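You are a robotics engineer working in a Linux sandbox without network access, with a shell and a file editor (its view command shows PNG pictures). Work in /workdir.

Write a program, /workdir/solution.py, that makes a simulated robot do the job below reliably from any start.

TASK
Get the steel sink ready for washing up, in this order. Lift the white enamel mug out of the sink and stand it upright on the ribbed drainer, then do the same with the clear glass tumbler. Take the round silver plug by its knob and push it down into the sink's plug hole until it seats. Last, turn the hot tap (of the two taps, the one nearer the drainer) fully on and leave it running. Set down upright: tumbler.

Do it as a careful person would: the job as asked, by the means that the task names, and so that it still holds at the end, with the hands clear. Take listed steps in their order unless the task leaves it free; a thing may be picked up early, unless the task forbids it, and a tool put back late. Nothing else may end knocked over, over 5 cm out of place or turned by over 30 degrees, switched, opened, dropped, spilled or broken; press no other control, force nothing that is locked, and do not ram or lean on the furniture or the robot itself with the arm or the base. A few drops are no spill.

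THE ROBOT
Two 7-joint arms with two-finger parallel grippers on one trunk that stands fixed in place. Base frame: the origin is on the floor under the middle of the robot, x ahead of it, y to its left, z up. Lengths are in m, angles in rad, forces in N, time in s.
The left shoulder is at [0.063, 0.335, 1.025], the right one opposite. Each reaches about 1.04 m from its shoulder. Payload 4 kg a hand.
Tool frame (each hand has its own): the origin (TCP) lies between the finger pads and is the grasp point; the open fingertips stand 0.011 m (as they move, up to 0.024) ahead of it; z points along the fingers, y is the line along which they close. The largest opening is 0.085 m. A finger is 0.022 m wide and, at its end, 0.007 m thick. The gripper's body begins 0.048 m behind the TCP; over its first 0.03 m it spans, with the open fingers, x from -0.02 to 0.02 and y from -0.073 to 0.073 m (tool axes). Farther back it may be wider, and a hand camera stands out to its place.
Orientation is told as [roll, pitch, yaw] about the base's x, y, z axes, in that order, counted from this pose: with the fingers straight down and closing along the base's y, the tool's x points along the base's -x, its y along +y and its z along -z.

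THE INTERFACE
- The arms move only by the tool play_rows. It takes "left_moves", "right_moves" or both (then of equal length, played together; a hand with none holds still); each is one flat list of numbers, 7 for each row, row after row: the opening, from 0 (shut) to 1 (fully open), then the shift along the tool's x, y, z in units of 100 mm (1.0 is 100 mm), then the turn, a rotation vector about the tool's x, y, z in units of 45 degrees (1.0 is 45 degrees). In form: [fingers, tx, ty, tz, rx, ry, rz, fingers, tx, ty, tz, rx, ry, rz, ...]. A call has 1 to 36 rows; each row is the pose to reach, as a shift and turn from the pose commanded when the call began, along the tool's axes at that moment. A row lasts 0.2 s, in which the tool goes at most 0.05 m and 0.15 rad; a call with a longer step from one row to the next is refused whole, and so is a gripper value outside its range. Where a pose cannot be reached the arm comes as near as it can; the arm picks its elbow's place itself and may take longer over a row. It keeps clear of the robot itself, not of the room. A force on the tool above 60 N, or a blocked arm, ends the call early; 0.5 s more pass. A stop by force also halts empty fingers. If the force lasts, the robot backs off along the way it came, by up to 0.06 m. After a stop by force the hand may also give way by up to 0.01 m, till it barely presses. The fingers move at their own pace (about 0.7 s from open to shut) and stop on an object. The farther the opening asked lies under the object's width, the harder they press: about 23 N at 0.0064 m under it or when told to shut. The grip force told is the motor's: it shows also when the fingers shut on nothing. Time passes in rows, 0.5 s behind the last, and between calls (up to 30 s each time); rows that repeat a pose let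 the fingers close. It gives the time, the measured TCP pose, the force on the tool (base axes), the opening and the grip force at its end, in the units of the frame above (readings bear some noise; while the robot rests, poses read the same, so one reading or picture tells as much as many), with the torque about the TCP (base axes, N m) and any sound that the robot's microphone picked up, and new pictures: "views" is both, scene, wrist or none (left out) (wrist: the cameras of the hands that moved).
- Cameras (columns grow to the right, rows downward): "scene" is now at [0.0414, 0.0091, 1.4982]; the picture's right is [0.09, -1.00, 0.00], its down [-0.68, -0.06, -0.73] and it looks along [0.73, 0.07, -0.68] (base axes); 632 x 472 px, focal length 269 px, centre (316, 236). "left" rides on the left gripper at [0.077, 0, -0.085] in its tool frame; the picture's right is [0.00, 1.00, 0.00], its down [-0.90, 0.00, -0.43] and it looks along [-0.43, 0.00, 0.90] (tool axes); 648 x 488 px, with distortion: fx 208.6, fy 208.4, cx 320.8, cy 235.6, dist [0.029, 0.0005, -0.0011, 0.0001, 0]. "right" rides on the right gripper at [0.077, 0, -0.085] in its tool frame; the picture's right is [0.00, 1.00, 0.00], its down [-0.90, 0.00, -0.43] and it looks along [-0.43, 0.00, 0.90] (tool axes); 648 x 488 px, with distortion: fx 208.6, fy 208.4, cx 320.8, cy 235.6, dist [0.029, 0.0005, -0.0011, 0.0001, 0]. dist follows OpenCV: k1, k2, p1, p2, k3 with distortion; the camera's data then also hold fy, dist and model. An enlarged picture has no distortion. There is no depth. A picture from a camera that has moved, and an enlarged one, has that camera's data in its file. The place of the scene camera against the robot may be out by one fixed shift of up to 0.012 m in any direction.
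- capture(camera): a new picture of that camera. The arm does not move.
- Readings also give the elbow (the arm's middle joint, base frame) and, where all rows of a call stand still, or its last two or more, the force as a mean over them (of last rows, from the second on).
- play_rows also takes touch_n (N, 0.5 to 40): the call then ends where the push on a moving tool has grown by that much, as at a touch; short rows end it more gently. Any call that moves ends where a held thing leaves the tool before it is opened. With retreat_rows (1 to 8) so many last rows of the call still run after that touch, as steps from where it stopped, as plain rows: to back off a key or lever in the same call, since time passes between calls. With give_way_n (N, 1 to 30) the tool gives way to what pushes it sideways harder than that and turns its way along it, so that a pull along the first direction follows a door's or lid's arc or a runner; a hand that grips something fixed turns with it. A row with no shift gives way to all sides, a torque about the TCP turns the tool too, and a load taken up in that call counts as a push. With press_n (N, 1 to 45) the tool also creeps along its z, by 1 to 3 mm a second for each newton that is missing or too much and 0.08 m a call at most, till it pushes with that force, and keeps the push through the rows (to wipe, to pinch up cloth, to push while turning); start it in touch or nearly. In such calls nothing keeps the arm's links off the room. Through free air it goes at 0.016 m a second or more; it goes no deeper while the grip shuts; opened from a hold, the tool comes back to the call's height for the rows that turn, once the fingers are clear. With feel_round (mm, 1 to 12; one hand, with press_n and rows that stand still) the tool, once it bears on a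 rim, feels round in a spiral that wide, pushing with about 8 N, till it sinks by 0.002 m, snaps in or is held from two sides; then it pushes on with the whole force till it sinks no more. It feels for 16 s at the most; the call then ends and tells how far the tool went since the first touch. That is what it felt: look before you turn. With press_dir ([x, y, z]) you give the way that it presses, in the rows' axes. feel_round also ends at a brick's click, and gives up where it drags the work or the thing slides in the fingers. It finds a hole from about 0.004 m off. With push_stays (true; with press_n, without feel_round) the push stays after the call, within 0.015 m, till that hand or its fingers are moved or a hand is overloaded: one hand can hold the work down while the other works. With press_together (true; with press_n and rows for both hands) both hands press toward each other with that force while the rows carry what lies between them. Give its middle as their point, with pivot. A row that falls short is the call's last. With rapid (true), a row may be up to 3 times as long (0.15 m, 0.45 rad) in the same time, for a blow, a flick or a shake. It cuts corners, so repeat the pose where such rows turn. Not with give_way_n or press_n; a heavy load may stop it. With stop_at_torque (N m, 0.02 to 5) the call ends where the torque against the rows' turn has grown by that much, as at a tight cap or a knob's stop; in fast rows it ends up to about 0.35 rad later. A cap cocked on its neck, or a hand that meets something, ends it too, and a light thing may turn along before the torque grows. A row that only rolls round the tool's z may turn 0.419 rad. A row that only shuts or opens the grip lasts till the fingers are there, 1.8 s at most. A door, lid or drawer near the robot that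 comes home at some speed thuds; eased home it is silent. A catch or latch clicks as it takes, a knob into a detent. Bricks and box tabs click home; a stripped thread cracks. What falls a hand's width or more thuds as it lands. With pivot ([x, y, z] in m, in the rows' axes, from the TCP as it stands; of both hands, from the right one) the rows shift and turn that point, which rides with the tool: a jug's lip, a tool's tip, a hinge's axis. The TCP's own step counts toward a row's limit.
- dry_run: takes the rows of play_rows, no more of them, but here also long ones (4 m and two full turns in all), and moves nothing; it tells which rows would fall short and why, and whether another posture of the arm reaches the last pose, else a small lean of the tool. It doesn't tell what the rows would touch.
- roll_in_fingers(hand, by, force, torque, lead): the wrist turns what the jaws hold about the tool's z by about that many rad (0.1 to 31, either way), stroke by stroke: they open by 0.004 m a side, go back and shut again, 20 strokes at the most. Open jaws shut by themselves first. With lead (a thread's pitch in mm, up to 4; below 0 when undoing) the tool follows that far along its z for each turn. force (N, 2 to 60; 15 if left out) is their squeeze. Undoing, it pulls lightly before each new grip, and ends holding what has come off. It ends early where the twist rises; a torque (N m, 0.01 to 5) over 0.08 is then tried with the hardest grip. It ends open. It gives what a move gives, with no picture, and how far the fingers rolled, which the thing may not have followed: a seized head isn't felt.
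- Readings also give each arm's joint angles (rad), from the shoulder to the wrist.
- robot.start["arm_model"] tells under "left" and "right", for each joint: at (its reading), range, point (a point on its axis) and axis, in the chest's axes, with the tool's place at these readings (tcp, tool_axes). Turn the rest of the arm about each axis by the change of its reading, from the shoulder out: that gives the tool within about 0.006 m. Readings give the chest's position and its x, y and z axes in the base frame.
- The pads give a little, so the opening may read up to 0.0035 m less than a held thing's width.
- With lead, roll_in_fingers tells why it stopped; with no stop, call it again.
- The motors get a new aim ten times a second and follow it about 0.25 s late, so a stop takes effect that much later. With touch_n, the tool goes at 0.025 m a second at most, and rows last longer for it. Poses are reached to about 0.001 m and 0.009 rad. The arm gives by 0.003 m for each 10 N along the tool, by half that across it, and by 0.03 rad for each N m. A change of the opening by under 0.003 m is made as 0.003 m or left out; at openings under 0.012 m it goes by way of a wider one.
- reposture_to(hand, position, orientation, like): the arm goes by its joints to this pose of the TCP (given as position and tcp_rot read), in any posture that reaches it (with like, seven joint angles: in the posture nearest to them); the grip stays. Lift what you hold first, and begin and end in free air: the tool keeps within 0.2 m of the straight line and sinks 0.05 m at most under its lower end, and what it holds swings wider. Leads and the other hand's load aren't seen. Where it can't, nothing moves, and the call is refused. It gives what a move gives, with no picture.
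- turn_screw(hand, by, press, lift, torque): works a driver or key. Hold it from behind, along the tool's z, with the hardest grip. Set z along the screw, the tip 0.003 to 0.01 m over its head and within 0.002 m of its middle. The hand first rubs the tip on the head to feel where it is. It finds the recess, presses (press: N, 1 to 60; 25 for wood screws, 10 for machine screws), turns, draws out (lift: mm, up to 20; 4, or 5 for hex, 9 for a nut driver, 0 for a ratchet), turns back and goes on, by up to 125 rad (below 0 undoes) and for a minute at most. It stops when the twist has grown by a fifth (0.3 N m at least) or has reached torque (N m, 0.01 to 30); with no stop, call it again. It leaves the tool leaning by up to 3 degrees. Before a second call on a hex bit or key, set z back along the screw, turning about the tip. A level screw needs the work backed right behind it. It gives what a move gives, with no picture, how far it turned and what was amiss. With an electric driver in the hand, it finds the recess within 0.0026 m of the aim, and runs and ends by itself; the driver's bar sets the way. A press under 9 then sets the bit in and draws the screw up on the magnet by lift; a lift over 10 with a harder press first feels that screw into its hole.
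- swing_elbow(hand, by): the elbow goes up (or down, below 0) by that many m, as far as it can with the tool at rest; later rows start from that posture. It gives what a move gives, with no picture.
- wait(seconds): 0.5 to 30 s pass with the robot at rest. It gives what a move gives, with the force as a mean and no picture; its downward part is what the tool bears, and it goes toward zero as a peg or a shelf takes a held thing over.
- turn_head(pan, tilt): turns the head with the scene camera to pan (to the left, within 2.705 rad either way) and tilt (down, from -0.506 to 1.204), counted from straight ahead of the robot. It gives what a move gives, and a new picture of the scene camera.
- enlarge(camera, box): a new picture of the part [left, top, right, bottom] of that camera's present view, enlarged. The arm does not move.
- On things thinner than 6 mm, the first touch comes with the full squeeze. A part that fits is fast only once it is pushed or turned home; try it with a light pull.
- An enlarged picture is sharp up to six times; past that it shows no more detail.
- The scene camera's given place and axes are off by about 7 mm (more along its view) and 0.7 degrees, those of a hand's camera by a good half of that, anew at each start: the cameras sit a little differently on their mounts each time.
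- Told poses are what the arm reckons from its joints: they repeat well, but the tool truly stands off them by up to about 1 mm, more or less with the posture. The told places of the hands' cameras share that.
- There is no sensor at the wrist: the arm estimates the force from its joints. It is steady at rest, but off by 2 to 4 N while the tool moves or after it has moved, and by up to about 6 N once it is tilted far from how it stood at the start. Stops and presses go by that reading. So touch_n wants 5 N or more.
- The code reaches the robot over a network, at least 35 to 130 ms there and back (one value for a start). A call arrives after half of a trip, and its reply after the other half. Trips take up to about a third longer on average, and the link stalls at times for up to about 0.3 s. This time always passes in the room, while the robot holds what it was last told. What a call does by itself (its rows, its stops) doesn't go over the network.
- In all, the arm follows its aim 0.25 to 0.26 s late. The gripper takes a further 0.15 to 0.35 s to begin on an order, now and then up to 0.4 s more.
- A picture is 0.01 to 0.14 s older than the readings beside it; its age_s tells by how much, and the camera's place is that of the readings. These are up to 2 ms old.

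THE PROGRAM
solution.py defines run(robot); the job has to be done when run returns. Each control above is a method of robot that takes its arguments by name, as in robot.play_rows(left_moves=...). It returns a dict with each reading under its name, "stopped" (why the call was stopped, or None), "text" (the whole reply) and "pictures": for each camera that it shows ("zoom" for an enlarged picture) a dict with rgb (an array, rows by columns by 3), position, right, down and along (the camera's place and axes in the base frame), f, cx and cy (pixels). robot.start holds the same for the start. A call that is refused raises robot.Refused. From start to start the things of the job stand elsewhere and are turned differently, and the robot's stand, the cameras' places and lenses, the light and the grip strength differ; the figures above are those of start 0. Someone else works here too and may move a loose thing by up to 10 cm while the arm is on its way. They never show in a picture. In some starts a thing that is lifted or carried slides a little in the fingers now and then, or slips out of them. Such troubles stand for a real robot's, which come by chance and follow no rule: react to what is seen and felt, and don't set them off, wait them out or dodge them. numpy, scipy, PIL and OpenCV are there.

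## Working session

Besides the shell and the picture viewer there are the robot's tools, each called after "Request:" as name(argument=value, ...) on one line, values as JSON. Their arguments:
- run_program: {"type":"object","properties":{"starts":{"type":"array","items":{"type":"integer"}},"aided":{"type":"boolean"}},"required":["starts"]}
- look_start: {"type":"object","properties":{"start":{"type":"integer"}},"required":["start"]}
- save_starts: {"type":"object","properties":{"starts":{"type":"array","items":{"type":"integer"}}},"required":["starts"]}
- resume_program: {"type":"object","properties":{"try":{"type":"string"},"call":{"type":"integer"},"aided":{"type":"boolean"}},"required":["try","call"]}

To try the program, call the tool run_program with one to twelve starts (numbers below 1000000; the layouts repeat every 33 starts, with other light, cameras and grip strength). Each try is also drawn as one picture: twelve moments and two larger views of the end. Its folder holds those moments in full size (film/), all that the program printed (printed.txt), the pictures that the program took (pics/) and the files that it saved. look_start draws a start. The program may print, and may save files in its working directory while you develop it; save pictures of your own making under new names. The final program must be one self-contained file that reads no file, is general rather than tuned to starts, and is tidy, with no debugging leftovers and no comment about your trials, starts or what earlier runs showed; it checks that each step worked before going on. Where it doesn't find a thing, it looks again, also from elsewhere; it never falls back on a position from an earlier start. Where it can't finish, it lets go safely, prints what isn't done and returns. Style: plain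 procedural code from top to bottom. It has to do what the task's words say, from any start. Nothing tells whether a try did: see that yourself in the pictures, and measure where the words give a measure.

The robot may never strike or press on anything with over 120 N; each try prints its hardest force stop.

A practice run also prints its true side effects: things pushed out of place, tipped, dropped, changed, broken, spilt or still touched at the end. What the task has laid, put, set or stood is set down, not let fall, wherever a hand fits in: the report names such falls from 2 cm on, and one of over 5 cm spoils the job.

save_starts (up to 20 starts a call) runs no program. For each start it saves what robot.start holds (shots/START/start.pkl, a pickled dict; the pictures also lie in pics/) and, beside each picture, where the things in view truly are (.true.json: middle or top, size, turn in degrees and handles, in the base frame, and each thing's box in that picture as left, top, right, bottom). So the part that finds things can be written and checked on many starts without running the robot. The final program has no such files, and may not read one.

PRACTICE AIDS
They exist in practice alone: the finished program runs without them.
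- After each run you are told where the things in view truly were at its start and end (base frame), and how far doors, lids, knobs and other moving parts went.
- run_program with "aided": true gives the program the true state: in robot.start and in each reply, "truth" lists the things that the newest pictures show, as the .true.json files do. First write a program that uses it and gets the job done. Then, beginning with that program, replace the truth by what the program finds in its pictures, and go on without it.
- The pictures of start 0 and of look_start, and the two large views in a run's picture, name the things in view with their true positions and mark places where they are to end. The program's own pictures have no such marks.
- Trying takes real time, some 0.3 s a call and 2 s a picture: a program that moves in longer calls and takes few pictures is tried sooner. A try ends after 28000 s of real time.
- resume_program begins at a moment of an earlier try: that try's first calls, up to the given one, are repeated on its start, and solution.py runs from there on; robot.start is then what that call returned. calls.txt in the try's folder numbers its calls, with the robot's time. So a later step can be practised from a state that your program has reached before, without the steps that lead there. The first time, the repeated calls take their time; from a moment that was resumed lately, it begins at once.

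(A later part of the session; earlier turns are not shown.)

Request:
run_program(starts=[328,361,309,233,234,237,240,245,251,255,257,260])

```text
start 328: the program ran to its end; ended at 306 s after 180 calls; force stops 0; side effects: none; picture: runs/037_start328/film.png
truly, at the start (base frame, m): enamel mug middle [0.611, -0.462, 0.657], turned 42.0 degrees; catering sink drainer top [0.969, -0.127, 0.895], turned -135.0 degrees; tumbler middle [0.298, -0.555, 0.663], turned 96.0 degrees; plug middle [0.875, -0.054, 0.908], turned -80.0 degrees; catering sink plug hole top [0.568, -0.535, 0.617], turned -135.0 degrees; hot tap head middle [0.815, -0.656, 1.073], turned to 0.0 degrees (shut 0.0, open 85.0)
truly, at the end (base frame, m): enamel mug middle [0.857, -0.237, 0.935], turned 64.0 degrees; catering sink drainer top [0.969, -0.127, 0.895], turned -135.0 degrees; tumbler middle [0.736, -0.126, 0.941], turned 151.0 degrees; plug middle [0.566, -0.535, 0.63], turned -69.0 degrees; catering sink plug hole top [0.568, -0.535, 0.617], turned -135.0 degrees; hot tap head middle [0.815, -0.656, 1.073], turned to 85.0 degrees (shut 0.0, open 85.0)
truly, parts that move: hot tap head turns from 0 (shut) to 85 (open) degrees: 0 at the start, 0 to 85 on the way, 85 at the end; cold tap head turns from 0 (shut) to 85 (open) degrees: 0 at the start, 0 to 0 on the way, 0 at the end
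Trouble: the tumbler is no longer where it was.

start 361: the program ran to its end; ended at 309 s after 169 calls; force stops 0; side effects: none; picture: runs/037_start361/film.png
truly, at the start (base frame, m): enamel mug middle [0.611, -0.462, 0.657], turned 42.0 degrees; catering sink drainer top [0.969, -0.127, 0.895], turned -135.0 degrees; tumbler middle [0.298, -0.555, 0.663], turned 96.0 degrees; plug middle [0.875, -0.054, 0.908], turned -80.0 degrees; catering sink plug hole top [0.568, -0.535, 0.617], turned -135.0 degrees; hot tap head middle [0.815, -0.656, 1.073], turned to 0.0 degrees (shut 0.0, open 85.0)
truly, at the end (base frame, m): enamel mug middle [0.853, -0.234, 0.935], turned 66.0 degrees; catering sink drainer top [0.969, -0.127, 0.895], turned -135.0 degrees; tumbler middle [0.736, -0.124, 0.941], turned -121.0 degrees; plug middle [0.566, -0.534, 0.63], turned -69.0 degrees; catering sink plug hole top [0.568, -0.535, 0.617], turned -135.0 degrees; hot tap head middle [0.815, -0.656, 1.073], turned to 85.0 degrees (shut 0.0, open 85.0)
truly, parts that move: hot tap head turns from 0 (shut) to 85 (open) degrees: 0 at the start, 0 to 85 on the way, 85 at the end; cold tap head turns from 0 (shut) to 85 (open) degrees: 0 at the start, 0 to 0 on the way, 0 at the end

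start 309: the program ran to its end; ended at 262 s after 148 calls; force stops 0; side effects: none; picture: runs/037_start309/film.png
truly, at the start (base frame, m): enamel mug middle [0.686, 0.534, 0.657], turned -42.0 degrees; catering sink drainer top [0.339, 0.757, 0.895], turned -45.0 degrees; tumbler middle [0.595, 0.382, 0.663], turned -93.0 degrees; plug middle [0.266, 0.542, 0.908], turned -98.0 degrees; catering sink plug hole top [0.748, 0.356, 0.617], turned -45.0 degrees; hot tap head middle [0.868, 0.603, 1.073], turned to 0.0 degrees (shut 0.0, open 85.0)
truly, at the end (base frame, m): enamel mug middle [0.519, 0.757, 0.935], turned 27.0 degrees; catering sink drainer top [0.339, 0.757, 0.895], turned -45.0 degrees; tumbler middle [0.335, 0.865, 0.941], turned -42.0 degrees; plug middle [0.747, 0.357, 0.63], turned -116.0 degrees; catering sink plug hole top [0.748, 0.356, 0.617], turned -45.0 degrees; hot tap head middle [0.868, 0.603, 1.073], turned to 85.0 degrees (shut 0.0, open 85.0)
truly, parts that move: hot tap head turns from 0 (shut) to 85 (open) degrees: 0 at the start, 0 to 85 on the way, 85 at the end; cold tap head turns from 0 (shut) to 85 (open) degrees: 0 at the start, 0 to 0 on the way, 0 at the end
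Trouble: stopped in row 7 (left hand): the held thing left the tool; the commanded pose is now the measured one.

start 233: the program ran to its end; ended at 462 s after 214 calls; force stops 0; side effects: none; picture: runs/037_start233/film.png
truly, at the start (base frame, m): enamel mug middle [0.81, 0.035, 0.657], turned 83.0 degrees; catering sink drainer top [0.725, 0.395, 0.895], turned -90.0 degrees; tumbler middle [0.543, -0.389, 0.663], turned 2.0 degrees; plug middle [0.567, 0.306, 0.908], turned -36.0 degrees; catering sink plug hole top [0.73, -0.178, 0.617], turned -90.0 degrees; hot tap head middle [0.99, -0.088, 1.073], turned to 0.0 degrees (shut 0.0, open 85.0)
truly, at the end (base frame, m): enamel mug middle [0.754, 0.402, 0.935], turned 104.0 degrees; catering sink drainer top [0.725, 0.395, 0.895], turned -90.0 degrees; tumbler middle [0.601, 0.516, 0.941], turned 83.0 degrees; plug middle [0.73, -0.178, 0.63], turned -65.0 degrees; catering sink plug hole top [0.73, -0.178, 0.617], turned -90.0 degrees; hot tap head middle [0.99, -0.088, 1.073], turned to 85.0 degrees (shut 0.0, open 85.0)
truly, parts that move: hot tap head turns from 0 (shut) to 85 (open) degrees: 0 at the start, 0 to 85 on the way, 85 at the end; cold tap head turns from 0 (shut) to 85 (open) degrees: 0 at the start, 0 to 0 on the way, 0 at the end

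start 234: the program ran to its end; ended at 401 s after 204 calls; force stops 0; side effects: none; picture: runs/037_start234/film.png
truly, at the start (base frame, m): enamel mug middle [0.797, -0.01, 0.657], turned 140.0 degrees; catering sink drainer top [0.725, 0.445, 0.895], turned -90.0 degrees; tumbler middle [0.862, -0.363, 0.663], turned 53.0 degrees; plug middle [0.72, 0.374, 0.908], turned -137.0 degrees; catering sink plug hole top [0.73, -0.128, 0.617], turned -90.0 degrees; hot tap head middle [0.99, -0.038, 1.073], turned to 0.0 degrees (shut 0.0, open 85.0)
truly, at the end (base frame, m): enamel mug middle [0.594, 0.55, 0.935], turned -169.0 degrees; catering sink drainer top [0.725, 0.445, 0.895], turned -90.0 degrees; tumbler middle [0.556, 0.285, 0.941], turned 101.0 degrees; plug middle [0.728, -0.13, 0.63], turned 117.0 degrees; catering sink plug hole top [0.73, -0.128, 0.617], turned -90.0 degrees; hot tap head middle [0.99, -0.038, 1.073], turned to 85.0 degrees (shut 0.0, open 85.0)
truly, parts that move: hot tap head turns from 0 (shut) to 85 (open) degrees: 0 at the start, 0 to 85 on the way, 85 at the end; cold tap head turns from 0 (shut) to 85 (open) degrees: 0 at the start, 0 to 0 on the way, 0 at the end
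Trouble: stopped in row 7 (left hand): the held thing left the tool; the commanded pose is now the measured one.

start 237: the program ran to its end; ended at 346 s after 187 calls; force stops 0; side effects: none; picture: runs/037_start237/film.png
truly, at the start (base frame, m): enamel mug middle [0.872, -0.146, 0.657], turned 146.0 degrees; catering sink drainer top [0.725, 0.295, 0.895], turned -90.0 degrees; tumbler middle [0.801, -0.438, 0.663], turned 89.0 degrees; plug middle [0.58, 0.327, 0.908], turned 57.0 degrees; catering sink plug hole top [0.73, -0.278, 0.617], turned -90.0 degrees; hot tap head middle [0.99, -0.188, 1.073], turned to 0.0 degrees (shut 0.0, open 85.0)
truly, at the end (base frame, m): enamel mug middle [0.71, 0.122, 0.935], turned -171.0 degrees; catering sink drainer top [0.725, 0.295, 0.895], turned -90.0 degrees; tumbler middle [0.561, 0.135, 0.941], turned 127.0 degrees; plug middle [0.728, -0.276, 0.63], turned -3.0 degrees; catering sink plug hole top [0.73, -0.278, 0.617], turned -90.0 degrees; hot tap head middle [0.99, -0.188, 1.073], turned to 85.0 degrees (shut 0.0, open 85.0)
truly, parts that move: hot tap head turns from 0 (shut) to 85 (open) degrees: 0 at the start, 0 to 85 on the way, 85 at the end; cold tap head turns from 0 (shut) to 85 (open) degrees: 0 at the start, 0 to 0 on the way, 0 at the end

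start 240: the program ran to its end; ended at 497 s after 275 calls; force stops 0; side effects: dirty mug tipped; dirty mug was not pressed home; dirty mug was dropped, not set down; enamel mug was let fall 7 cm into its place; picture: runs/037_start240/film.png
truly, at the start (base frame, m): enamel mug middle [0.872, -0.13, 0.657], turned 19.0 degrees; catering sink drainer top [0.725, 0.345, 0.895], turned -90.0 degrees; tumbler middle [0.783, -0.282, 0.663], turned -44.0 degrees; plug middle [0.607, 0.319, 0.908], turned 131.0 degrees; catering sink plug hole top [0.73, -0.228, 0.617], turned -90.0 degrees; hot tap head middle [0.99, -0.138, 1.073], turned to 0.0 degrees (shut 0.0, open 85.0)
truly, at the end (base frame, m): enamel mug middle [0.812, -0.206, 0.652], turned 1.0 degrees; catering sink drainer top [0.725, 0.345, 0.895], turned -90.0 degrees; tumbler middle [0.783, -0.292, 0.663], turned -42.0 degrees; plug middle [0.607, 0.319, 0.908], turned 131.0 degrees; catering sink plug hole top [0.73, -0.228, 0.617], turned -90.0 degrees; hot tap head middle [0.99, -0.138, 1.073], turned to 0.0 degrees (shut 0.0, open 85.0)
truly, parts that move: hot tap head turns from 0 (shut) to 85 (open) degrees: 0 at the start, 0 to 0 on the way, 0 at the end; cold tap head turns from 0 (shut) to 85 (open) degrees: 0 at the start, 0 to 0 on the way, 0 at the end
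Trouble: the mug is no longer where it was.
Trouble: stopped in row 6 (left hand): the held thing left the tool; the commanded pose is now the measured one.
Trouble: the mug is not to be seen standing anywhere.
Trouble: the mug is not to be seen standing anywhere.
Trouble: the mug is not to be seen standing anywhere.
Trouble: the mug is not to be seen standing anywhere.
Trouble: the mug is not to be seen standing anywhere.
Trouble: the mug is not to be seen standing anywhere.
Trouble: the mug is not to be seen standing anywhere.
Trouble: the mug is not to be seen standing anywhere.
Not done: stand the mug on the drainer; stand the tumbler on the drainer; seat the plug; see that mug and tumbler still stand on the drainer; turn the hot tap fully on

start 245: the program ran to its end; ended at 375 s after 173 calls; force stops 0; side effects: none; picture: runs/037_start245/film.png
truly, at the start (base frame, m): enamel mug middle [0.6, -0.252, 0.657], turned -106.0 degrees; catering sink drainer top [0.725, 0.295, 0.895], turned -90.0 degrees; tumbler middle [0.88, -0.48, 0.663], turned -65.0 degrees; plug middle [0.556, 0.066, 0.908], turned 15.0 degrees; catering sink plug hole top [0.73, -0.278, 0.617], turned -90.0 degrees; hot tap head middle [0.99, -0.188, 1.073], turned to 0.0 degrees (shut 0.0, open 85.0)
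truly, at the end (base frame, m): enamel mug middle [0.763, 0.28, 0.935], turned -78.0 degrees; catering sink drainer top [0.725, 0.295, 0.895], turned -90.0 degrees; tumbler middle [0.555, 0.302, 0.941], turned 3.0 degrees; plug middle [0.729, -0.277, 0.63], turned -29.0 degrees; catering sink plug hole top [0.73, -0.278, 0.617], turned -90.0 degrees; hot tap head middle [0.99, -0.188, 1.073], turned to 85.0 degrees (shut 0.0, open 85.0); glasswasher start button middle [0.482, 0.83, 1.061], slid to -0.0 (shut 0.0, open 0.002)
truly, parts that move: hot tap head turns from 0 (shut) to 85 (open) degrees: 0 at the start, 0 to 85 on the way, 85 at the end; glasswasher start button slides from 0 (shut) to 2 (open) mm: -0 at the start, -0 to -0 on the way, -0 at the end; cold tap head turns from 0 (shut) to 85 (open) degrees: 0 at the start, 0 to 0 on the way, 0 at the end

start 251: the program ran to its end; ended at 397 s after 205 calls; force stops 0; side effects: none; picture: runs/037_start251/film.png
truly, at the start (base frame, m): enamel mug middle [0.802, -0.233, 0.657], turned -125.0 degrees; catering sink drainer top [0.725, 0.295, 0.895], turned -90.0 degrees; tumbler middle [0.542, -0.193, 0.663], turned 90.0 degrees; plug middle [0.596, 0.272, 0.908], turned -174.0 degrees; catering sink plug hole top [0.73, -0.278, 0.617], turned -90.0 degrees; hot tap head middle [0.99, -0.188, 1.073], turned to 0.0 degrees (shut 0.0, open 85.0)
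truly, at the end (base frame, m): enamel mug middle [0.732, 0.127, 0.935], turned -63.0 degrees; catering sink drainer top [0.725, 0.295, 0.895], turned -90.0 degrees; tumbler middle [0.677, 0.449, 0.941], turned 151.0 degrees; plug middle [0.729, -0.277, 0.63], turned 140.0 degrees; catering sink plug hole top [0.73, -0.278, 0.617], turned -90.0 degrees; hot tap head middle [0.99, -0.188, 1.073], turned to 85.0 degrees (shut 0.0, open 85.0); glasswasher start button middle [0.482, 0.83, 1.061], slid to -0.0 (shut 0.0, open 0.002)
truly, parts that move: hot tap head turns from 0 (shut) to 85 (open) degrees: 0 at the start, 0 to 85 on the way, 85 at the end; glasswasher start button slides from 0 (shut) to 2 (open) mm: -0 at the start, -0 to -0 on the way, -0 at the end; cold tap head turns from 0 (shut) to 85 (open) degrees: 0 at the start, 0 to 0 on the way, 0 at the end
Trouble: the plug is no longer where it was.

start 255: the program ran to its end; ended at 408 s after 207 calls; force stops 0; side effects: none; picture: runs/037_start255/film.png
truly, at the start (base frame, m): enamel mug middle [0.829, -0.168, 0.657], turned -89.0 degrees; catering sink drainer top [0.725, 0.345, 0.895], turned -90.0 degrees; tumbler middle [0.511, -0.42, 0.663], turned 166.0 degrees; plug middle [0.759, 0.301, 0.908], turned 145.0 degrees; catering sink plug hole top [0.73, -0.228, 0.617], turned -90.0 degrees; hot tap head middle [0.99, -0.138, 1.073], turned to 0.0 degrees (shut 0.0, open 85.0)
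truly, at the end (base frame, m): enamel mug middle [0.6, 0.163, 0.935], turned -71.0 degrees; catering sink drainer top [0.725, 0.345, 0.895], turned -90.0 degrees; tumbler middle [0.6, 0.415, 0.941], turned 169.0 degrees; plug middle [0.729, -0.228, 0.631], turned 126.0 degrees; catering sink plug hole top [0.73, -0.228, 0.617], turned -90.0 degrees; hot tap head middle [0.99, -0.138, 1.073], turned to 85.0 degrees (shut 0.0, open 85.0)
truly, parts that move: hot tap head turns from 0 (shut) to 85 (open) degrees: 0 at the start, 0 to 85 on the way, 85 at the end; cold tap head turns from 0 (shut) to 85 (open) degrees: 0 at the start, 0 to 0 on the way, 0 at the end

start 257: the program ran to its end; ended at 302 s after 153 calls; force stops 0; side effects: none; picture: runs/037_start257/film.png
truly, at the start (base frame, m): enamel mug middle [0.597, -0.048, 0.657], turned 116.0 degrees; catering sink drainer top [0.725, 0.445, 0.895], turned -90.0 degrees; tumbler middle [0.82, -0.355, 0.663], turned -114.0 degrees; plug middle [0.739, 0.226, 0.908], turned -65.0 degrees; catering sink plug hole top [0.73, -0.128, 0.617], turned -90.0 degrees; hot tap head middle [0.99, -0.038, 1.073], turned to 0.0 degrees (shut 0.0, open 85.0)
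truly, at the end (base frame, m): enamel mug middle [0.628, 0.446, 0.935], turned 155.0 degrees; tumbler middle [0.558, 0.303, 0.941], turned -11.0 degrees; plug middle [0.728, -0.128, 0.63], turned -94.0 degrees; catering sink plug hole top [0.73, -0.128, 0.617], turned -90.0 degrees; hot tap head middle [0.99, -0.038, 1.073], turned to 85.0 degrees (shut 0.0, open 85.0)
truly, parts that move: hot tap head turns from 0 (shut) to 85 (open) degrees: 0 at the start, 0 to 85 on the way, 85 at the end; cold tap head turns from 0 (shut) to 85 (open) degrees: 0 at the start, 0 to 0 on the way, 0 at the end

start 260: the program ran to its end; ended at 391 s after 188 calls; force stops 0; side effects: none; picture: runs/037_start260/film.png
truly, at the start (base frame, m): enamel mug middle [0.522, -0.13, 0.657], turned 76.0 degrees; catering sink drainer top [0.725, 0.345, 0.895], turned -90.0 degrees; tumbler middle [0.678, -0.261, 0.663], turned 23.0 degrees; plug middle [0.681, 0.181, 0.908], turned 139.0 degrees; catering sink plug hole top [0.73, -0.228, 0.617], turned -90.0 degrees; hot tap head middle [0.99, -0.138, 1.073], turned to 0.0 degrees (shut 0.0, open 85.0)
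truly, at the end (base frame, m): enamel mug middle [0.632, 0.387, 0.935], turned 168.0 degrees; catering sink drainer top [0.725, 0.345, 0.895], turned -90.0 degrees; tumbler middle [0.844, 0.308, 0.941], turned 58.0 degrees; plug middle [0.73, -0.226, 0.63], turned 97.0 degrees; catering sink plug hole top [0.73, -0.228, 0.617], turned -90.0 degrees; hot tap head middle [0.99, -0.138, 1.073], turned to 85.0 degrees (shut 0.0, open 85.0)
truly, parts that move: hot tap head turns from 0 (shut) to 85 (open) degrees: 0 at the start, 0 to 85 on the way, 85 at the end; cold tap head turns from 0 (shut) to 85 (open) degrees: 0 at the start, 0 to 0 on the way, 0 at the end
```

```bash
cd /workdir && grep -v use_hand runs/037_start240/log.txt | sed -n 14,62p | cut -c1-230; for r in 037_start309 037_start234 036_start222 036_start230; do echo $r; grep -B4 -A1 "^  ! call" runs/$r/log.txt | cut -c1-170; done
```

```text
  83 inspect tumbler [ 0.7827 -0.2784  0.617 ] -> True {foot=[ 0.7834 -0.2818  0.617 ] handle=None}
Done: find the sink
  85 locate pic#47 mug [ 0.8571 -0.1327  0.617 ] 0.03 -> (0.9623, [ 0.8571 -0.1327  0.617 ]) 
  85 is_look_alike pic#47 mug [ 0.8571 -0.1327  0.617 ] -> False 
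  85 inspect mug [ 0.8571 -0.1327  0.617 ] -> True {foot=[ 0.8571 -0.1327  0.617 ] handle=0.3142}
  87 locate pic#49 tumbler [ 0.7834 -0.2818  0.617 ] 0.03 -> (0.9719, [ 0.7829 -0.2818  0.617 ]) 
  87 is_look_alike pic#49 tumbler [ 0.7829 -0.2818  0.617 ] -> False 
  87 inspect tumbler [ 0.7834 -0.2818  0.617 ] -> True {foot=[ 0.7829 -0.2818  0.617 ] handle=None}
  87 plan_carry mug [ 0.8571 -0.1327  0.617 ] arr(44, 3) arr(44,) 0.6 -> {cost=1.169 hand=right held=[-0.0305  0.041   0.0446] take=[ 0.85   -0.0924  0.671   0.1745  0.6     0.    ] put=[0.6909 0.2146 0.949  0.6981 0.6    0.    ]}
  93 locate pic#53 mug [ 0.8571 -0.1327  0.617 ] 0.02 -> (0.7234, [ 0.8425 -0.1286  0.617 ]) 
Trouble: the mug is no longer where it was.
  94 set_fingers 0.044 -> None at [ 0.8511 -0.0922  0.7715  0.1756  0.602   0.    ] F [-0.9 -2.   0.1] w 0.0439 el 1.1929 q [ 0.1  0.4 -0.2]
  99 set_fingers 0.085 -> None at [ 0.7287 -0.1735  0.8433 -0.0016  0.3     0.003 ] F [-0.3 -0.6 -0.4] w 0.0851 el 1.293 q [-0.   0.8 -0.3]
  99 locate pic#58 mug [ 0.8571 -0.1327  0.617 ] 0.03 -> (0.2382, [ 0.8511 -0.1549  0.617 ]) 
  99 inspect mug [ 0.8571 -0.1327  0.617 ] -> False {foot=[ 0.8571 -0.1327  0.617 ] handle=0.3142}
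  107 locate pic#64 mug [ 0.7827 -0.108   0.617 ] 0.03 -> (0.8899, [ 0.782  -0.1087  0.617 ]) 
  107 is_look_alike pic#64 mug [ 0.782  -0.1087  0.617 ] -> False 
  107 inspect mug [ 0.7827 -0.108   0.617 ] -> True {foot=[ 0.782  -0.1087  0.617 ] handle=0.3491}
  110 locate pic#66 tumbler [ 0.7829 -0.2818  0.617 ] 0.03 -> (0.977, [ 0.7831 -0.2813  0.617 ]) 
  110 is_look_alike pic#66 tumbler [ 0.7831 -0.2813  0.617 ] -> False 
  110 inspect tumbler [ 0.7829 -0.2818  0.617 ] -> True {foot=[ 0.7831 -0.2813  0.617 ] handle=None}
  110 plan_carry mug [ 0.782  -0.1087  0.617 ] arr(44, 3) arr(44,) 0.6 -> {cost=0.7049 hand=left held=[-0.0262 -0.041   0.0452] take=[ 0.7557 -0.1401  0.6693 -0.6981  0.525   0.    ] put=[ 0.7831  0.1849  0.9473 -0.3491  0.525   0
  128 locate pic#74 mug [ 0.782  -0.1087  0.617 ] 0.02 -> (0.7584, [ 0.7825 -0.1096  0.617 ]) 
  131 feel_toward [ 0.7562 -0.141   0.733  -0.6981  0.525   0.    ] 7 0.005 -> False at [ 0.7554 -0.1407  0.7327 -0.6946  0.527  -0.004 ] F [-1.3 -0.7 -0.2] w 0.0439 el 1.141 q [-0.3  0.6  0.3]
  131 locate pic#76 mug [ 0.7825 -0.1096  0.617 ] 0.02 -> (0.749, [ 0.782 -0.112  0.617]) 
  134 feel_toward [ 0.7557 -0.1434  0.6693 -0.6981  0.525   0.    ] 7 0.005 -> False at [ 0.7566 -0.1432  0.6698 -0.7056  0.52    0.004 ] F [-1.7 -0.8  0.9] w 0.0439 el 1.0919 q [-0.4  0.6  0.3]
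  136 set_fingers 0 -> None at [ 0.7566 -0.1434  0.672  -0.7116  0.52    0.01  ] F [-0.8 -1.2  2. ] w 0.0136 el 1.0939 q [-0.4  0.6  0.3]
    carry 79 138 [0.7561, -0.1431, 0.7095] 0.0136 36.7
  ! call 81 ['stopped in row 6 (left hand): the held thing left the tool; the commanded pose is now the measured one']
    carry 81 140 [0.7563, -0.1436, 0.773] 0.0 26.8
Trouble: stopped in row 6 (left hand): the held thing left the tool; the commanded pose is now the measured one.
  141 set_fingers 0.044 -> None at [ 0.7562 -0.1435  0.7729 -0.7106  0.518   0.016 ] F [-1.8  0.   0.9] w 0.0444 el 1.16 q [-0.3  0.7  0.3]
  145 set_fingers 0.085 -> None at [ 0.7017 -0.0874  0.8432 -0.5226  0.302  -0.003 ] F [-1.4 -0.4  0.9] w 0.0851 el 1.221 q [-0.3  1.   0.1]
  145 locate pic#85 mug [ 0.7831 -0.1116  0.617 ] 0.03 -> (0.1551, [ 0.7846 -0.1104  0.617 ]) 
  145 inspect mug [ 0.7831 -0.1116  0.617 ] -> False {foot=[ 0.7831 -0.1116  0.617 ] handle=None}
  163 locate pic#94 mug [ 0.7911 -0.2028  0.617 ] 0.03 -> (0.5187, [ 0.8041 -0.202   0.617 ]) 
  163 inspect mug [ 0.7911 -0.2028  0.617 ] -> False None
  169 locate pic#98 mug [ 0.7863 -0.2028  0.617 ] 0.03 -> (0.5071, [ 0.8034 -0.2015  0.617 ]) 
  169 inspect mug [ 0.7863 -0.2028  0.617 ] -> False None
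Trouble: the mug is not to be seen standing anywhere.
  186 set_fingers 0.085 -> None at [ 0.5658  0.3434  1.1295  0.0036  0.445  -0.002 ] F [-1.3  0.9  0.1] w 0.0851 el 1.4401 q [-0.2  1.   0.2]
  206 locate pic#117 mug [ 0.7899 -0.2028  0.617 ] 0.03 -> (0.5116, [ 0.8001 -0.2015  0.617 ]) 
  206 inspect mug [ 0.7899 -0.2028  0.617 ] -> False None
  212 locate pic#121 mug [ 0.7887 -0.2028  0.617 ] 0.03 -> (0.5142, [ 0.8039 -0.202   0.617 ]) 
  212 inspect mug [ 0.7887 -0.2028  0.617 ] -> False None
Trouble: the mug is not to be seen standing anywhere.
  230 set_fingers 0.085 -> None at [ 0.5653  0.3446  1.128   0.0066  0.45   -0.009 ] F [-2.2  1.5 -0.4] w 0.0851 el 1.439 q [-0.2  1.   0.2]
  swing 136 1.4 left by 0.019 got 0.014 tcp moved 0.0005 [0.1495 0.6801 1.2218 1.3006 0.206  0.003 ] el 1.44 [ 0.2  1.6 -0.2] 
  250 locate pic#141 mug [ 0.7899 -0.2028  0.617 ] 0.03 -> (0.5099, [ 0.8036 -0.202   0.617 ]) 
037_start309
  161 feel_toward [0.2667 0.5432 0.93   0.8727 0.     0.    ] 7 0.005 -> False at [ 0.2663  0.5435  0.9295  0.8746 -0.     -0.002 ] F [-1.1  0.3  0.3] w 0.0445 el 1.4418 
  163 set_fingers 0 -> None at [ 0.2664  0.5435  0.9298  0.8746 -0.     -0.002 ] F [-1.4 -0.4  1.2] w 0.02 el 1.4423 q [-0.   0.9 -0. ]
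    carry 92 165 [0.2665, 0.5438, 0.9706] 0.02 23.5
    carry 93 166 [0.2664, 0.5436, 0.9685] 0.02 23.5
  ! call 94 ['stopped in row 7 (left hand): the held thing left the tool; the commanded pose is now the measured one']
    carry 94 168 [0.3745, 0.4592, 0.9945] 0.0 19.2
037_start234
  242 feel_toward [0.7196 0.3724 0.958  0.     0.15   0.    ] 7 0.005 -> False at [ 0.7191  0.3718  0.9573  0.0036  0.148  -0.002 ] F [ 0.   0.7 -0.7] w 0.0443 el 1.3131 
  242 locate pic#123 plug [0.721  0.3724 0.895 ] 0.02 -> (0.8444, [0.7215 0.3724 0.895 ]) 
  244 feel_toward [0.7201 0.3724 0.9304 0.     0.15   0.    ] 7 0.005 -> False at [ 0.7214  0.3726  0.9316 -0.0036  0.155  -0.    ] F [-1.8  0.4  0. ] w 0.0443 el 1.3081 
  246 set_fingers 0 -> None at [ 0.7214  0.3728  0.9306 -0.0016  0.155  -0.    ] F [-1.4  0.6 -1. ] w 0.0205 el 1.3068 q [-0.2  1.2  0.2]
  ! call 126 ['stopped in row 7 (left hand): the held thing left the tool; the commanded pose is now the measured one']
    carry 126 248 [0.7207, 0.3726, 0.9708] 0.0 27.1
036_start222
  182 locate pic#102 tumbler [ 0.5116 -0.4206  0.617 ] 0.02 -> (0.8711, [ 0.5116 -0.4201  0.617 ]) 
  186 feel_toward [ 0.5481 -0.4265  0.6813 -1.7453  0.525   0.    ] 7 0.005 -> False at [ 0.5482 -0.4267  0.6826 -1.7416  0.522  -0.003 ] F [-0.7 -0.8  4.6] w 0.0449 el 1
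  188 set_fingers 0 -> None at [ 0.5492 -0.4248  0.6844 -1.7386  0.508  -0.009 ] F [ 1.1 -0.1  5.8] w 0.0133 el 1.226 q [ 0.5  0.7 -2.2]
    carry 105 190 [0.5473, -0.4258, 0.7213] 0.0129 37.7
  ! call 107 ['stopped in row 5 (right hand): the held thing left the tool; the commanded pose is now the measured one']
    carry 107 191 [0.5487, -0.4252, 0.7717] 0.0 30.7
036_start230
  270 feel_toward [ 0.773   0.2106  0.958  -0.1745  0.3     0.    ] 7 0.005 -> False at [ 0.773   0.2106  0.9572 -0.1726  0.297   0.002 ] F [-0.6  0.9  1.4] w 0.0437 el 1
  270 locate pic#138 plug [0.7759 0.2101 0.895 ] 0.02 -> (0.7924, [0.7766 0.2101 0.895 ]) 
  272 feel_toward [ 0.7737  0.2106  0.9306 -0.1745  0.3     0.    ] 7 0.005 -> False at [ 0.7738  0.2103  0.9314 -0.1706  0.302  -0.007 ] F [ 1.2  1.2 -0.3] w 0.0437 el 1
  274 set_fingers 0 -> None at [ 0.7739  0.2104  0.9318 -0.1766  0.305  -0.003 ] F [1.9 1.7 0.9] w 0.0203 el 1.2869 q [-0.4  1.1  0.2]
  ! call 141 ['stopped in row 7 (left hand): the held thing left the tool; the commanded pose is now the measured one']
    carry 141 276 [0.7734, 0.2102, 0.9684] 0.0 31.0
```

View /workdir/runs/037_start240/film.png

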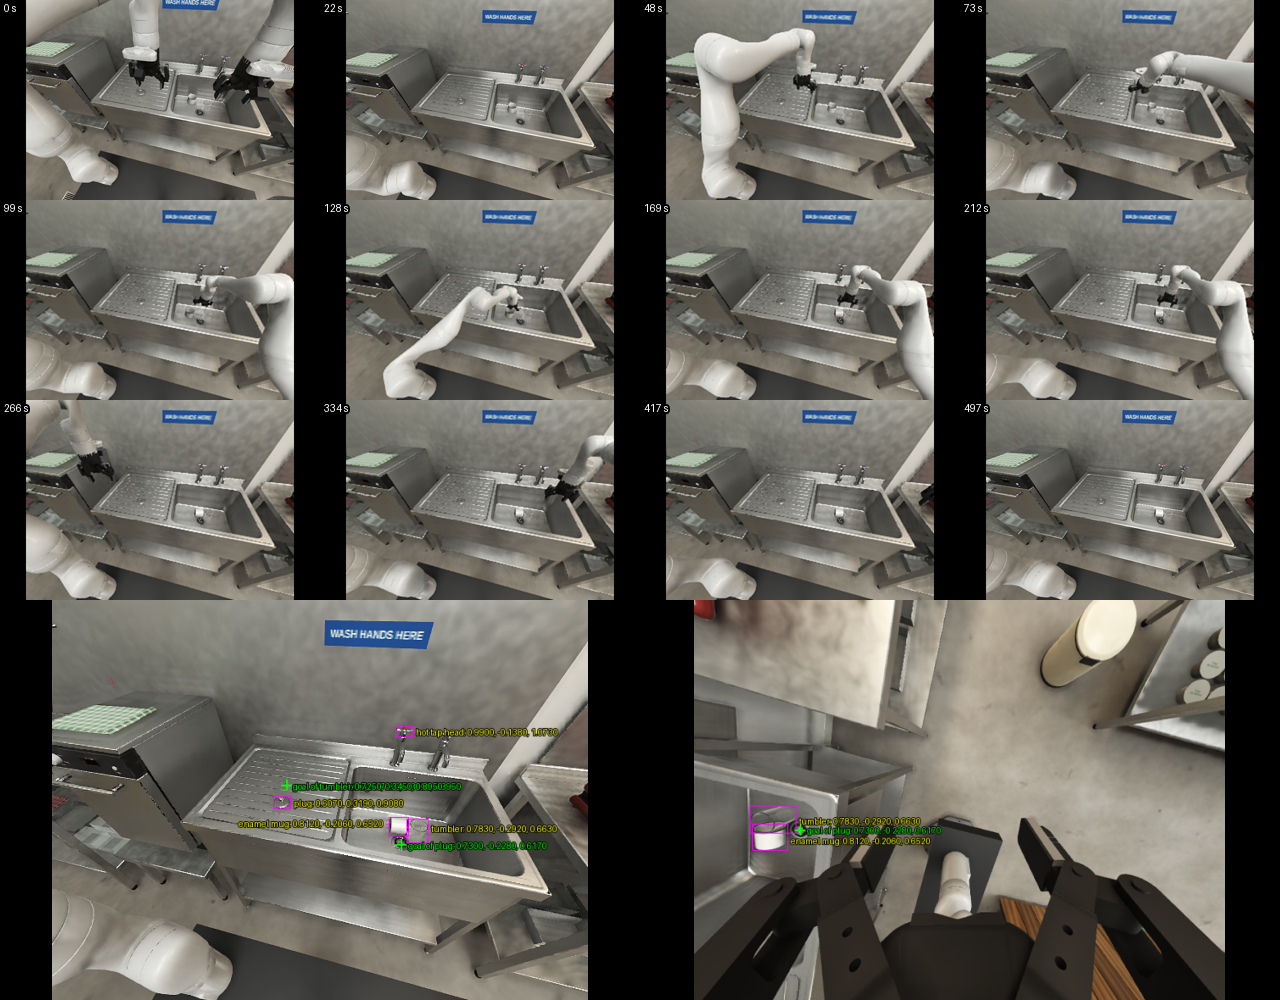

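```bash
cd /workdir && cat src/2_vis.py src/5_look.py
```

```text
# ---------------------------------------------------------------- reading pictures

def project(picture, points):
    """Pixel columns and rows of base-frame points in a picture without distortion."""
    offset = np.asarray(points, float) - picture["position"]
    depth = np.maximum(offset @ picture["along"], 1e-4)
    return (picture["cx"] + picture["f"] * (offset @ picture["right"]) / depth,
            picture["cy"] + picture["f"] * (offset @ picture["down"]) / depth)


def pixel_at_height(picture, column, row, z):
    ray = (picture["along"] + picture["right"] * (column - picture["cx"]) / picture["f"]
           + picture["down"] * (row - picture["cy"]) / picture["f"])
    return picture["position"] + ray * (z - picture["position"][2]) / ray[2]


def brightness(picture, blur=0.7):
    """Log brightness, in which an edge counts the same in shade as in glare."""
    grey = picture["rgb"].astype(np.float32).mean(axis=2)
    return np.log(cv2.GaussianBlur(grey, (0, 0), blur) + 25.0)


def sample(image, picture, points):
    columns, rows = project(picture, points)
    return map_coordinates(image, [rows, columns], order=1, mode="nearest")


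def colours(picture, points):
    """Log red, green and blue at base-frame points."""
    image = np.log(cv2.GaussianBlur(picture["rgb"].astype(np.float32), (0, 0), 0.7) + 15.0)
    return np.stack([sample(image[..., k], picture, points) for k in range(3)], axis=-1)


def top_view(image, picture, middle, half, cell):
    """The image as seen straight from above on the level plane through middle (rows: x, columns: y)."""
    ticks = np.arange(-round(half / cell), round(half / cell) + 1) * cell
    x, y = np.meshgrid(middle[0] + ticks, middle[1] + ticks, indexing="ij")
    columns, rows = project(picture, np.dstack([x, y, np.full_like(x, middle[2])]))
    pixels_per_cell = cell * picture["f"] / np.linalg.norm(middle - picture["position"])
    if pixels_per_cell > 1.5:
        image = cv2.GaussianBlur(image, (0, 0), 0.45 * pixels_per_cell)
    return cv2.remap(image, columns.astype(np.float32), rows.astype(np.float32), cv2.INTER_LINEAR,
                     borderMode=cv2.BORDER_CONSTANT, borderValue=float("nan"))


def edge_field(view, faint):
    """Edge directions as (cos, sin) of the doubled angle; faint edges count nearly like strong ones."""
    along_x, along_y = (np.nan_to_num(g) for g in np.gradient(view))
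    xx, yy, xy = (cv2.GaussianBlur(a, (0, 0), 0.9) for a in (along_x ** 2, along_y ** 2, along_x * along_y))
    strength = xx + yy + faint ** 2
    return np.dstack([(xx - yy) / strength, 2 * xy / strength]).astype(np.float32)


def outline_scores(field, points, normals, cell):
    """For each cell of an edge field: how well the outline fits when laid there (1 at best)."""
    reach = int(np.abs(points[:, :2]).max() / cell) + 2
    kernel = np.zeros((2 * reach + 1, 2 * reach + 1, 2), np.float32)
    spots = points[:, :2] / cell + reach
    doubled = np.stack([np.cos(2 * normals), np.sin(2 * normals)], axis=1) / len(points)
    for corner in grid((0, 1), (0, 1)):
        cells = (np.floor(spots) + corner).astype(int)
        share = np.prod(1 - np.abs(spots - cells), axis=1)
        np.add.at(kernel, (cells[:, 0], cells[:, 1]), doubled * share[:, None])
    return sum(cv2.filter2D(field[..., k], -1, kernel[..., k], borderType=cv2.BORDER_CONSTANT) for k in (0, 1))


def peak(scores, middle, cell):
    """The best score of a map that is centred on middle, and its place."""
    best = np.array(np.unravel_index(np.argmax(scores), scores.shape))
    return scores.max(), middle + np.append((best - len(scores) // 2) * cell, 0.0)


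def sink_outline():
    """Points on the edges of the sink's top and on the drainer's ribs, with their normals."""
    points, normals = [], []
    for x0, x1, y0, y1 in (BOWL, DRAINER, WORKTOP):
        for edge, normal in ((grid((x0, x1), np.arange(y0 + 0.04, y1 - 0.04, 0.003), [0]), 0.0),
                             (grid(np.arange(x0 + 0.04, x1 - 0.04, 0.003), (y0, y1), [0]), np.pi / 2)):
            points.append(edge)
            normals.append(np.full(len(edge), normal))
    ribs = grid(np.linspace(-0.222, 0.172, 10), np.arange(0.34, 0.80, 0.015), [0])
    return np.vstack(points + [ribs]), np.concatenate(normals + [np.zeros(len(ribs))])


def match_sink(picture, middle, half, cell, yaws):
    """The best fit of the sink's outline in a picture: its score and the sink's (x, y, yaw)."""
    field = edge_field(top_view(brightness(picture, 0.5), picture, middle, half, cell), 0.02)
    points, normals = sink_outline()
    centre = points.mean(axis=0)
    fits = []
    for yaw in yaws:
        score, place = peak(outline_scores(field, (points - centre) @ turn_z(yaw).T, normals + yaw, cell),
                            middle, cell)
        fits.append((score, np.append((place - turn_z(yaw) @ centre)[:2], yaw)))
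    return max(fits, key=lambda fit: fit[0])


def circle_scores(picture, name, middle, half, cell):
    """For each spot within half of middle: how well the thing's circles show if its foot stands there."""
    image = brightness(picture)
    angles = np.linspace(0, 2 * np.pi, 360, endpoint=False)
    total = 0.0
    for radius, height, weight in CIRCLES[name]:
        border = int(radius / cell) + 3
        view = top_view(image, picture, middle + [0, 0, height], (round(half / cell) + border) * cell, cell)
        scores = outline_scores(edge_field(view, 0.02), radius * bearing(angles), angles, cell)
        total = total + weight * scores[border:-border, border:-border]
    return total


def edge_agreement(field, points, normals, cell):
    """How well an edge field's edges at points (from its middle) lie across the given normals."""
    spots = [points[..., k] / cell + len(field) // 2 for k in (0, 1)]
    cos, sin = (map_coordinates(field[..., k], spots, order=1) for k in (0, 1))
    return cos * np.cos(2 * normals) + sin * np.sin(2 * normals)


def bar_scores(picture, middle, radii, half_width, angles):
    """For each angle: how well the two sides of a level bar show that points away from middle."""
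    cell = 0.0005
    field = edge_field(top_view(brightness(picture), picture, middle, radii[1] + 0.01, cell), 0.015)
    sides = grid(np.linspace(*radii, 12), (-half_width, half_width))
    angles = angles[:, None]
    points = sides[:, :1] * bearing(angles) + sides[:, 1:] * bearing(angles + np.pi / 2)
    return edge_agreement(field, points, angles + np.pi / 2, cell).mean(axis=1)


def handle_bearing(picture, foot):
    """The bearing on which a short bar of the mug's own colour shows beside a mug that stands at foot."""
    angles, cell = np.radians(np.arange(0, 360, 2.0)), 0.0005
    middle, outward, across = foot + [0, 0, 0.064], bearing(angles[:, None]), bearing(angles[:, None] + np.pi / 2)
    sides = bar_scores(picture, middle, (0.05, 0.069), 0.007, angles)
    runs_on = np.maximum(bar_scores(picture, middle, (0.082, 0.1), 0.007, angles), 0)
    field = edge_field(top_view(brightness(picture), picture, foot + [0, 0, 0.045], 0.09, cell), 0.015)
    end = edge_agreement(field, 0.0765 * outward + np.linspace(-0.005, 0.005, 5)[:, None] * across,
                         angles[:, None], cell).mean(axis=1)
    patch = grid(np.linspace(0.05, 0.066, 6), (-0.004, 0, 0.004))
    enamel = np.median(colours(picture, foot + [0, 0, 0.078] + 0.0385 * bearing(angles)), axis=0)
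    off = colours(picture, middle + patch[:, :1] * outward + patch[:, 1:] * across) - enamel
    off_shade = off.mean(axis=2, keepdims=True)
    unlike = (0.3 * np.abs(off_shade) + 15 * np.abs(off - off_shade)).mean(axis=(1, 2))
    return angles[np.argmax(sides + 0.5 * end - 0.5 * runs_on - unlike)]


def fit_upturned_plug(pictures, near, half):
    """Where within half of near the dark underside of a plug that lies tipped on its knob shows best:
    its contrast to the steel around (0.5 at most), the spot under it, and the bearing of its raised edge."""
    rim = Rotation.from_euler("y", -UPTURNED_SLOPE).apply(RADIUS["plug"] * bearing(np.radians(np.arange(0, 360, 15.0))))
    for span, step, turn, band in ((half, 0.005, 30, 0.2), (0.006, 0.001, 5, 0.07)):
        ticks = np.arange(-span, span + step / 2, step)
        spots, rises = near + grid(ticks, ticks, [0]), np.radians(np.arange(0, 360, turn))
        middles = spots[:, None, None] + [0, 0, UPTURNED_HEIGHT]
        rims = np.array([rim @ turn_z(rise).T for rise in rises])
        contrast = 0.0
        for picture in pictures:
            around, *inside = (sample(brightness(picture), picture, middles + size * rims)
                               for size in (1 + band, 1 - band, 0.65, 0.4))
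            contrast += np.minimum(around - np.max(inside, axis=0), 0.5).mean(axis=2) / len(pictures)
        best_spot, best_rise = np.unravel_index(np.argmax(contrast), contrast.shape)
        near = spots[best_spot]
    return contrast.max(), near, rises[best_rise]


def is_look_alike(picture, name, foot):
    """Whether the circles at foot are not those of the named thing standing upright: the open plug hole
    has a strainer, a tipped plug shows dark, and the mug has a blue rim that the tumbler has not."""
    if name == "plug":
        return (circle_scores(picture, "strainer", foot, 0.015, 0.0008).max() > 0.75
                or fit_upturned_plug([picture], foot, 0.015)[0] > 0.3)
    rings = np.arange(0.032, 0.053, 0.001)[:, None, None] * bearing(np.radians(np.arange(0, 360, 2.0)))
    red, _, blue = np.moveaxis(colours(picture, foot + [0, 0, HEIGHT["mug"]] + rings), -1, 0)
    blueness = np.median(blue - red, axis=1)
    blue_rim = blueness[8:16].max() > max(blueness[:3].mean(), blueness[-2:].mean()) + 0.035
    return blue_rim != (name == "mug")


def find_cap(picture, near, within):
    """The middle of the hot tap's red cap if it shows that close to near, else None."""
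    rgb = cv2.GaussianBlur(picture["rgb"].astype(np.float32), (0, 0), 0.8) + 15
    redness = rgb[..., 0] / rgb[..., 1:].max(axis=2)
    mask = (redness > max(1.3, np.sqrt(redness.max()))).astype(np.uint8)
    _, _, stats, middles = cv2.connectedComponentsWithStats(mask)
    for blob in 1 + np.argsort(-stats[1:, cv2.CC_STAT_AREA]):
        place = pixel_at_height(picture, *middles[blob], CAP_Z)
        if stats[blob, cv2.CC_STAT_AREA] > 15 and level_distance(place, near) < within:
            return place
    return None


def spoke_bearing(picture, hub):
    """The bearing, within a quarter turn, of the four spokes of a tap head."""
    angles = np.radians(np.arange(0, 360, 0.5))
    scores = bar_scores(picture, hub, (0.017, 0.03), 0.0045, angles).reshape(4, -1).mean(axis=0)
    return angles[np.argmax(scores)]


def camera_shift(picture, tcp, axes, opening):
    """How far the hand camera truly sits off its given place (tool axes), from where the open fingertips show."""
    slope_down, slope_right = np.gradient(cv2.GaussianBlur(brightness(picture, 0.5), (0, 0), 1.8))
    points, normals = [], []
    for side in (-1, 1):
        for ends in ([[0.007, 0, 0.011], [-0.007, 0, 0.011]],
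                     [[-0.011, 0, 0.006], [-0.011, 0, -0.020]],
                     [[0.0103, 0.006, 0.0093], [0.0103, 0.001, 0.0093]]):
            edge = np.linspace(*((np.array(ends) + [0, opening / 2, 0]) * [1, side, 1]), 10)
            columns, rows = project(picture, tcp + edge @ axes.T)
            outward = side * np.array([rows[0] - rows[-1], columns[-1] - columns[0]])
            points.append(edge)
            normals += [outward / np.linalg.norm(outward)] * len(edge)
    points, normals = np.vstack(points), np.array(normals)
    shift = np.zeros(3)
    for span, count in ((0.013, 41), (0.0012, 13)):
        shifts = shift + grid(*[np.linspace(-span, span, count)] * 3)
        places = tcp + (points - shifts[:, None]) @ axes.T
        slope = (sample(slope_right, picture, places) * normals[:, 0]
                 + sample(slope_down, picture, places) * normals[:, 1])
        contrast = (np.sign(slope) * np.sqrt(np.abs(slope))).mean(axis=1)
        shift = shifts[np.argmax(contrast)]
    return contrast.max(), shift


# ---------------------------------------------------------------- looking

def camera_mount(start, hand):
    """A hand camera's data with its place and axes told in the tool's frame."""
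    picture = start["pictures"][hand]
    axes = Rotation.from_euler("xyz", start[f"{hand}_tcp_rot"]).as_matrix() @ np.diag([-1.0, 1.0, -1.0])
    mount = {**picture, **{key: picture[key] @ axes for key in ("right", "down", "along")}}
    mount["position"] = (picture["position"] - start[f"{hand}_position"]) @ axes
    return mount


def enlarge_at(job, camera, view, target, zoom):
    """An enlarged picture about the target, which is given in the same frame as the camera's view."""
    size = np.array(view["rgb"].shape[1::-1])
    half = size / zoom / 2
    middle = np.clip(project(view, target), half, size - half)
    box = np.round([*(middle - half), *(middle + half)]).astype(int).tolist()
    return job.robot.enlarge(camera=camera, box=box)["pictures"]["zoom"]


def hand_picture(job, target, half):
    """A picture by the working hand's camera that takes in half around the target."""
    pose, mount = present_pose(job), job.mounts[job.hand]
    in_tool = (target - pose[:3]) @ tool_axes(pose)
    depth = (in_tool - mount["position"]) @ mount["along"]
    zoom = np.clip(len(mount["rgb"]) / 2 / mount["f"] * depth / half, 1.1, 6)
    picture = enlarge_at(job, job.hand, mount, in_tool, zoom)
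    shift = tool_axes(pose) @ job.camera_shifts.get(job.hand, np.zeros(3))
    return {**picture, "position": picture["position"] + shift}


def true_up_camera(job):
    """Measure how the working hand's camera sits on its mount, with the dark fingers against bright steel."""
    job.opening[job.hand] = FULL_OPENING
    local = grid(np.arange(-0.14, 0.1, 0.03), (-0.05, 0.0, 0.05, 0.44, 0.47, 0.5), [1.06])
    places = from_sink(job.sink, local)
    poses = make_poses(job.hand, places, arm_bearing(job.hand, places), 0.8, np.zeros(3))
    costs = (strain(job, job.hand, poses, hand_balls(FULL_OPENING)) + (depth_inside(DRAINER, local) < 0)
             + np.abs(posture(job.hand, poses)[2] - 0.45))
    pictures = []
    for goal in poses[np.argsort(costs)[:5]]:
        travel(job, goal)
        pose = present_pose(job)
        pictures.append(enlarge_at(job, job.hand, job.mounts[job.hand], np.zeros(3), 2.8))
        if len(pictures) > 1:
            blend = {**pictures[-1], "rgb": np.mean([picture["rgb"] for picture in pictures], axis=0)}
            contrast, shift = camera_shift(blend, pose[:3], tool_axes(pose), float(reading(job, "grip_width")))
            if contrast > 0.35:
                job.camera_shifts[job.hand] = shift
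                return
    job.camera_shifts[job.hand] = np.zeros(3)


def look_from(job, eye, target, half):
    """Bring a hand camera as near to eye as it can come, and take a picture of the target."""
    hand, pose = plan_view(job, target, eye, half)
    use_hand(job, hand)
    travel(job, pose)
    if job.opening[hand] != FULL_OPENING:
        set_fingers(job, FULL_OPENING)
    return hand_picture(job, target, half)


def find_sink(job):
    """Find the sink with the head camera, then place it more exactly with a hand camera."""
    first_pan = job.robot.start["head pan, tilt"][0]
    for pan in (first_pan, first_pan - 0.4, first_pan + 0.4, 0.0, -0.9, 0.9):
        job.readings = job.robot.turn_head(pan=pan, tilt=0.75)
        picture = job.readings["pictures"]["scene"]
        ahead = 0.7 * bearing(pan) + [0, 0, WORKTOP_Z]
        score, sink = match_sink(picture, ahead, 1.1, 0.008, pan + np.radians(np.arange(-80, 81, 2)))
        tap = from_sink(sink, [TAP_X, TAP_Y, CAP_Z])
        if score > 0.5 and find_cap(enlarge_at(job, "scene", picture, tap, 5), tap, 0.15) is not None:
            job.sink = sink
            break
    else:
        raise RuntimeError("the sink is nowhere in sight")
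    middle = from_sink(job.sink, [-0.02, 0.27, WORKTOP_Z])
    for eye in ([-0.17, 0.27, 1.33], [-0.22, 0.17, 1.36], [-0.1, 0.35, 1.3]):
        picture = look_from(job, from_sink(job.sink, eye), middle, 0.4)
        score, sink = match_sink(picture, middle, 0.75, 0.003, job.sink[2] + np.radians(np.arange(-4, 4.1, 0.25)))
        if score > 0.35 and level_distance(sink, job.sink) < 0.1:
            job.sink = sink
            return
    raise RuntimeError("the sink is not where the head camera showed it")


def locate(picture, name, near, half):
    """The best score within half of near, and the foot of the thing that would give it."""
    score, foot = peak(circle_scores(picture, name, near, half, 0.0012), near, 0.0012)
    return score, peak(circle_scores(picture, name, foot, 0.003, 0.0005), foot, 0.0005)[1]


def inspect(job, name, near):
    """Look straight down at a place. If the thing stands upright there, note where and return True."""
    top = near + [0, 0, HEIGHT[name]]
    picture = look_from(job, top + [0, 0, 0.25], top, 0.09)
    score, foot = locate(picture, name, near, 0.03)
    if score < 0.6 or is_look_alike(picture, name, foot):
        return False
    job.things[name] = SimpleNamespace(foot=foot, handle=handle_bearing(picture, foot) if name == "mug" else None)
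    return True


def middle_of(job, area):
    return from_sink(job.sink, [np.mean(area[:2]), np.mean(area[2:]), BOWL_Z if area is BOWL else DRAINER_Z])


def overview(job, area, offset):
    """A picture of the whole bowl or drainer, from that far beside its middle."""
    middle = middle_of(job, area)
    eye = middle + turn_z(job.sink[2]) @ [*offset, 0.543 if area is BOWL else 0.345]
    return look_from(job, eye, middle + [0, 0, 0.04], 0.28)


def survey(job, area, names):
    """Look over the bowl or the drainer, from more places if need be, and note which of the things stand there."""
    middle, cell = middle_of(job, area), 0.0012
    for name in names:
        job.things.pop(name, None)
    maps = {name: [] for name in names}
    for offsets in (OVERVIEWS[:2], OVERVIEWS[2:]):
        for offset in offsets:
            picture = overview(job, area, offset)
            for name in names:
                maps[name].append(circle_scores(picture, name, middle, 0.26, cell))
        for name in names:
            scores = np.sort(maps[name], axis=0)[-2:].mean(axis=0)
            for _ in range(4):
                score, foot = peak(scores, middle, cell)
                if name in job.things or score < 0.5:
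                    break
                cv2.circle(scores, cv2.minMaxLoc(scores)[3], int(0.035 / cell), 0, -1)
                if all(np.linalg.norm(foot - other.foot) > 0.05 for other in job.things.values()):
                    inspect(job, name, foot)
        if all(name in job.things for name in names):
            return


def seek(job, name):
    """Look for a thing, first where it was last seen, then all over the sink. Returns whether it is seen standing."""
    areas = (DRAINER, BOWL) if name == "plug" else (BOWL, DRAINER)
    if name in job.things:
        if inspect(job, name, job.things[name].foot):
            return True
        areas = (DRAINER, BOWL) if on_drainer(job, name, -0.05) else (BOWL, DRAINER)
    for area in areas:
        survey(job, area, [name])
        if name in job.things:
            return True
    return False


def find(job, name):
    if not seek(job, name):
        raise RuntimeError(f"the {name} is not to be seen standing anywhere")


def knob_is_up(job):
    """Whether the plug under the hand shows its knob, and does not balance on it."""
    foot = job.things["plug"].foot
    picture = hand_picture(job, foot + [0, 0, HEIGHT["plug"]], 0.09)
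    return circle_scores(picture, "knob", foot, 0.006, 0.0004).max() > 0.4


def find_upturned_plug(job):
    """The spot where the plug lies tipped on its knob, and the bearing of its raised edge."""
    for area in (BOWL, DRAINER):
        pictures = [overview(job, area, offset) for offset in OVERVIEWS]
        spot = fit_upturned_plug(pictures, middle_of(job, area), 0.26)[1]
        pictures = [look_from(job, spot + [-0.05, y, 0.22], spot, 0.06) for y in (0.06, -0.06)]
        contrast, spot, rise = fit_upturned_plug(pictures, spot, 0.02)
        if contrast > 0.18:
            return spot, rise
    raise RuntimeError("the plug is not to be seen anywhere")


def on_drainer(job, name, margin=0.035):
    foot = job.things[name].foot
    return foot[2] > BOWL_Z + 0.1 and depth_inside(DRAINER, to_sink(job.sink, foot)) > margin
```

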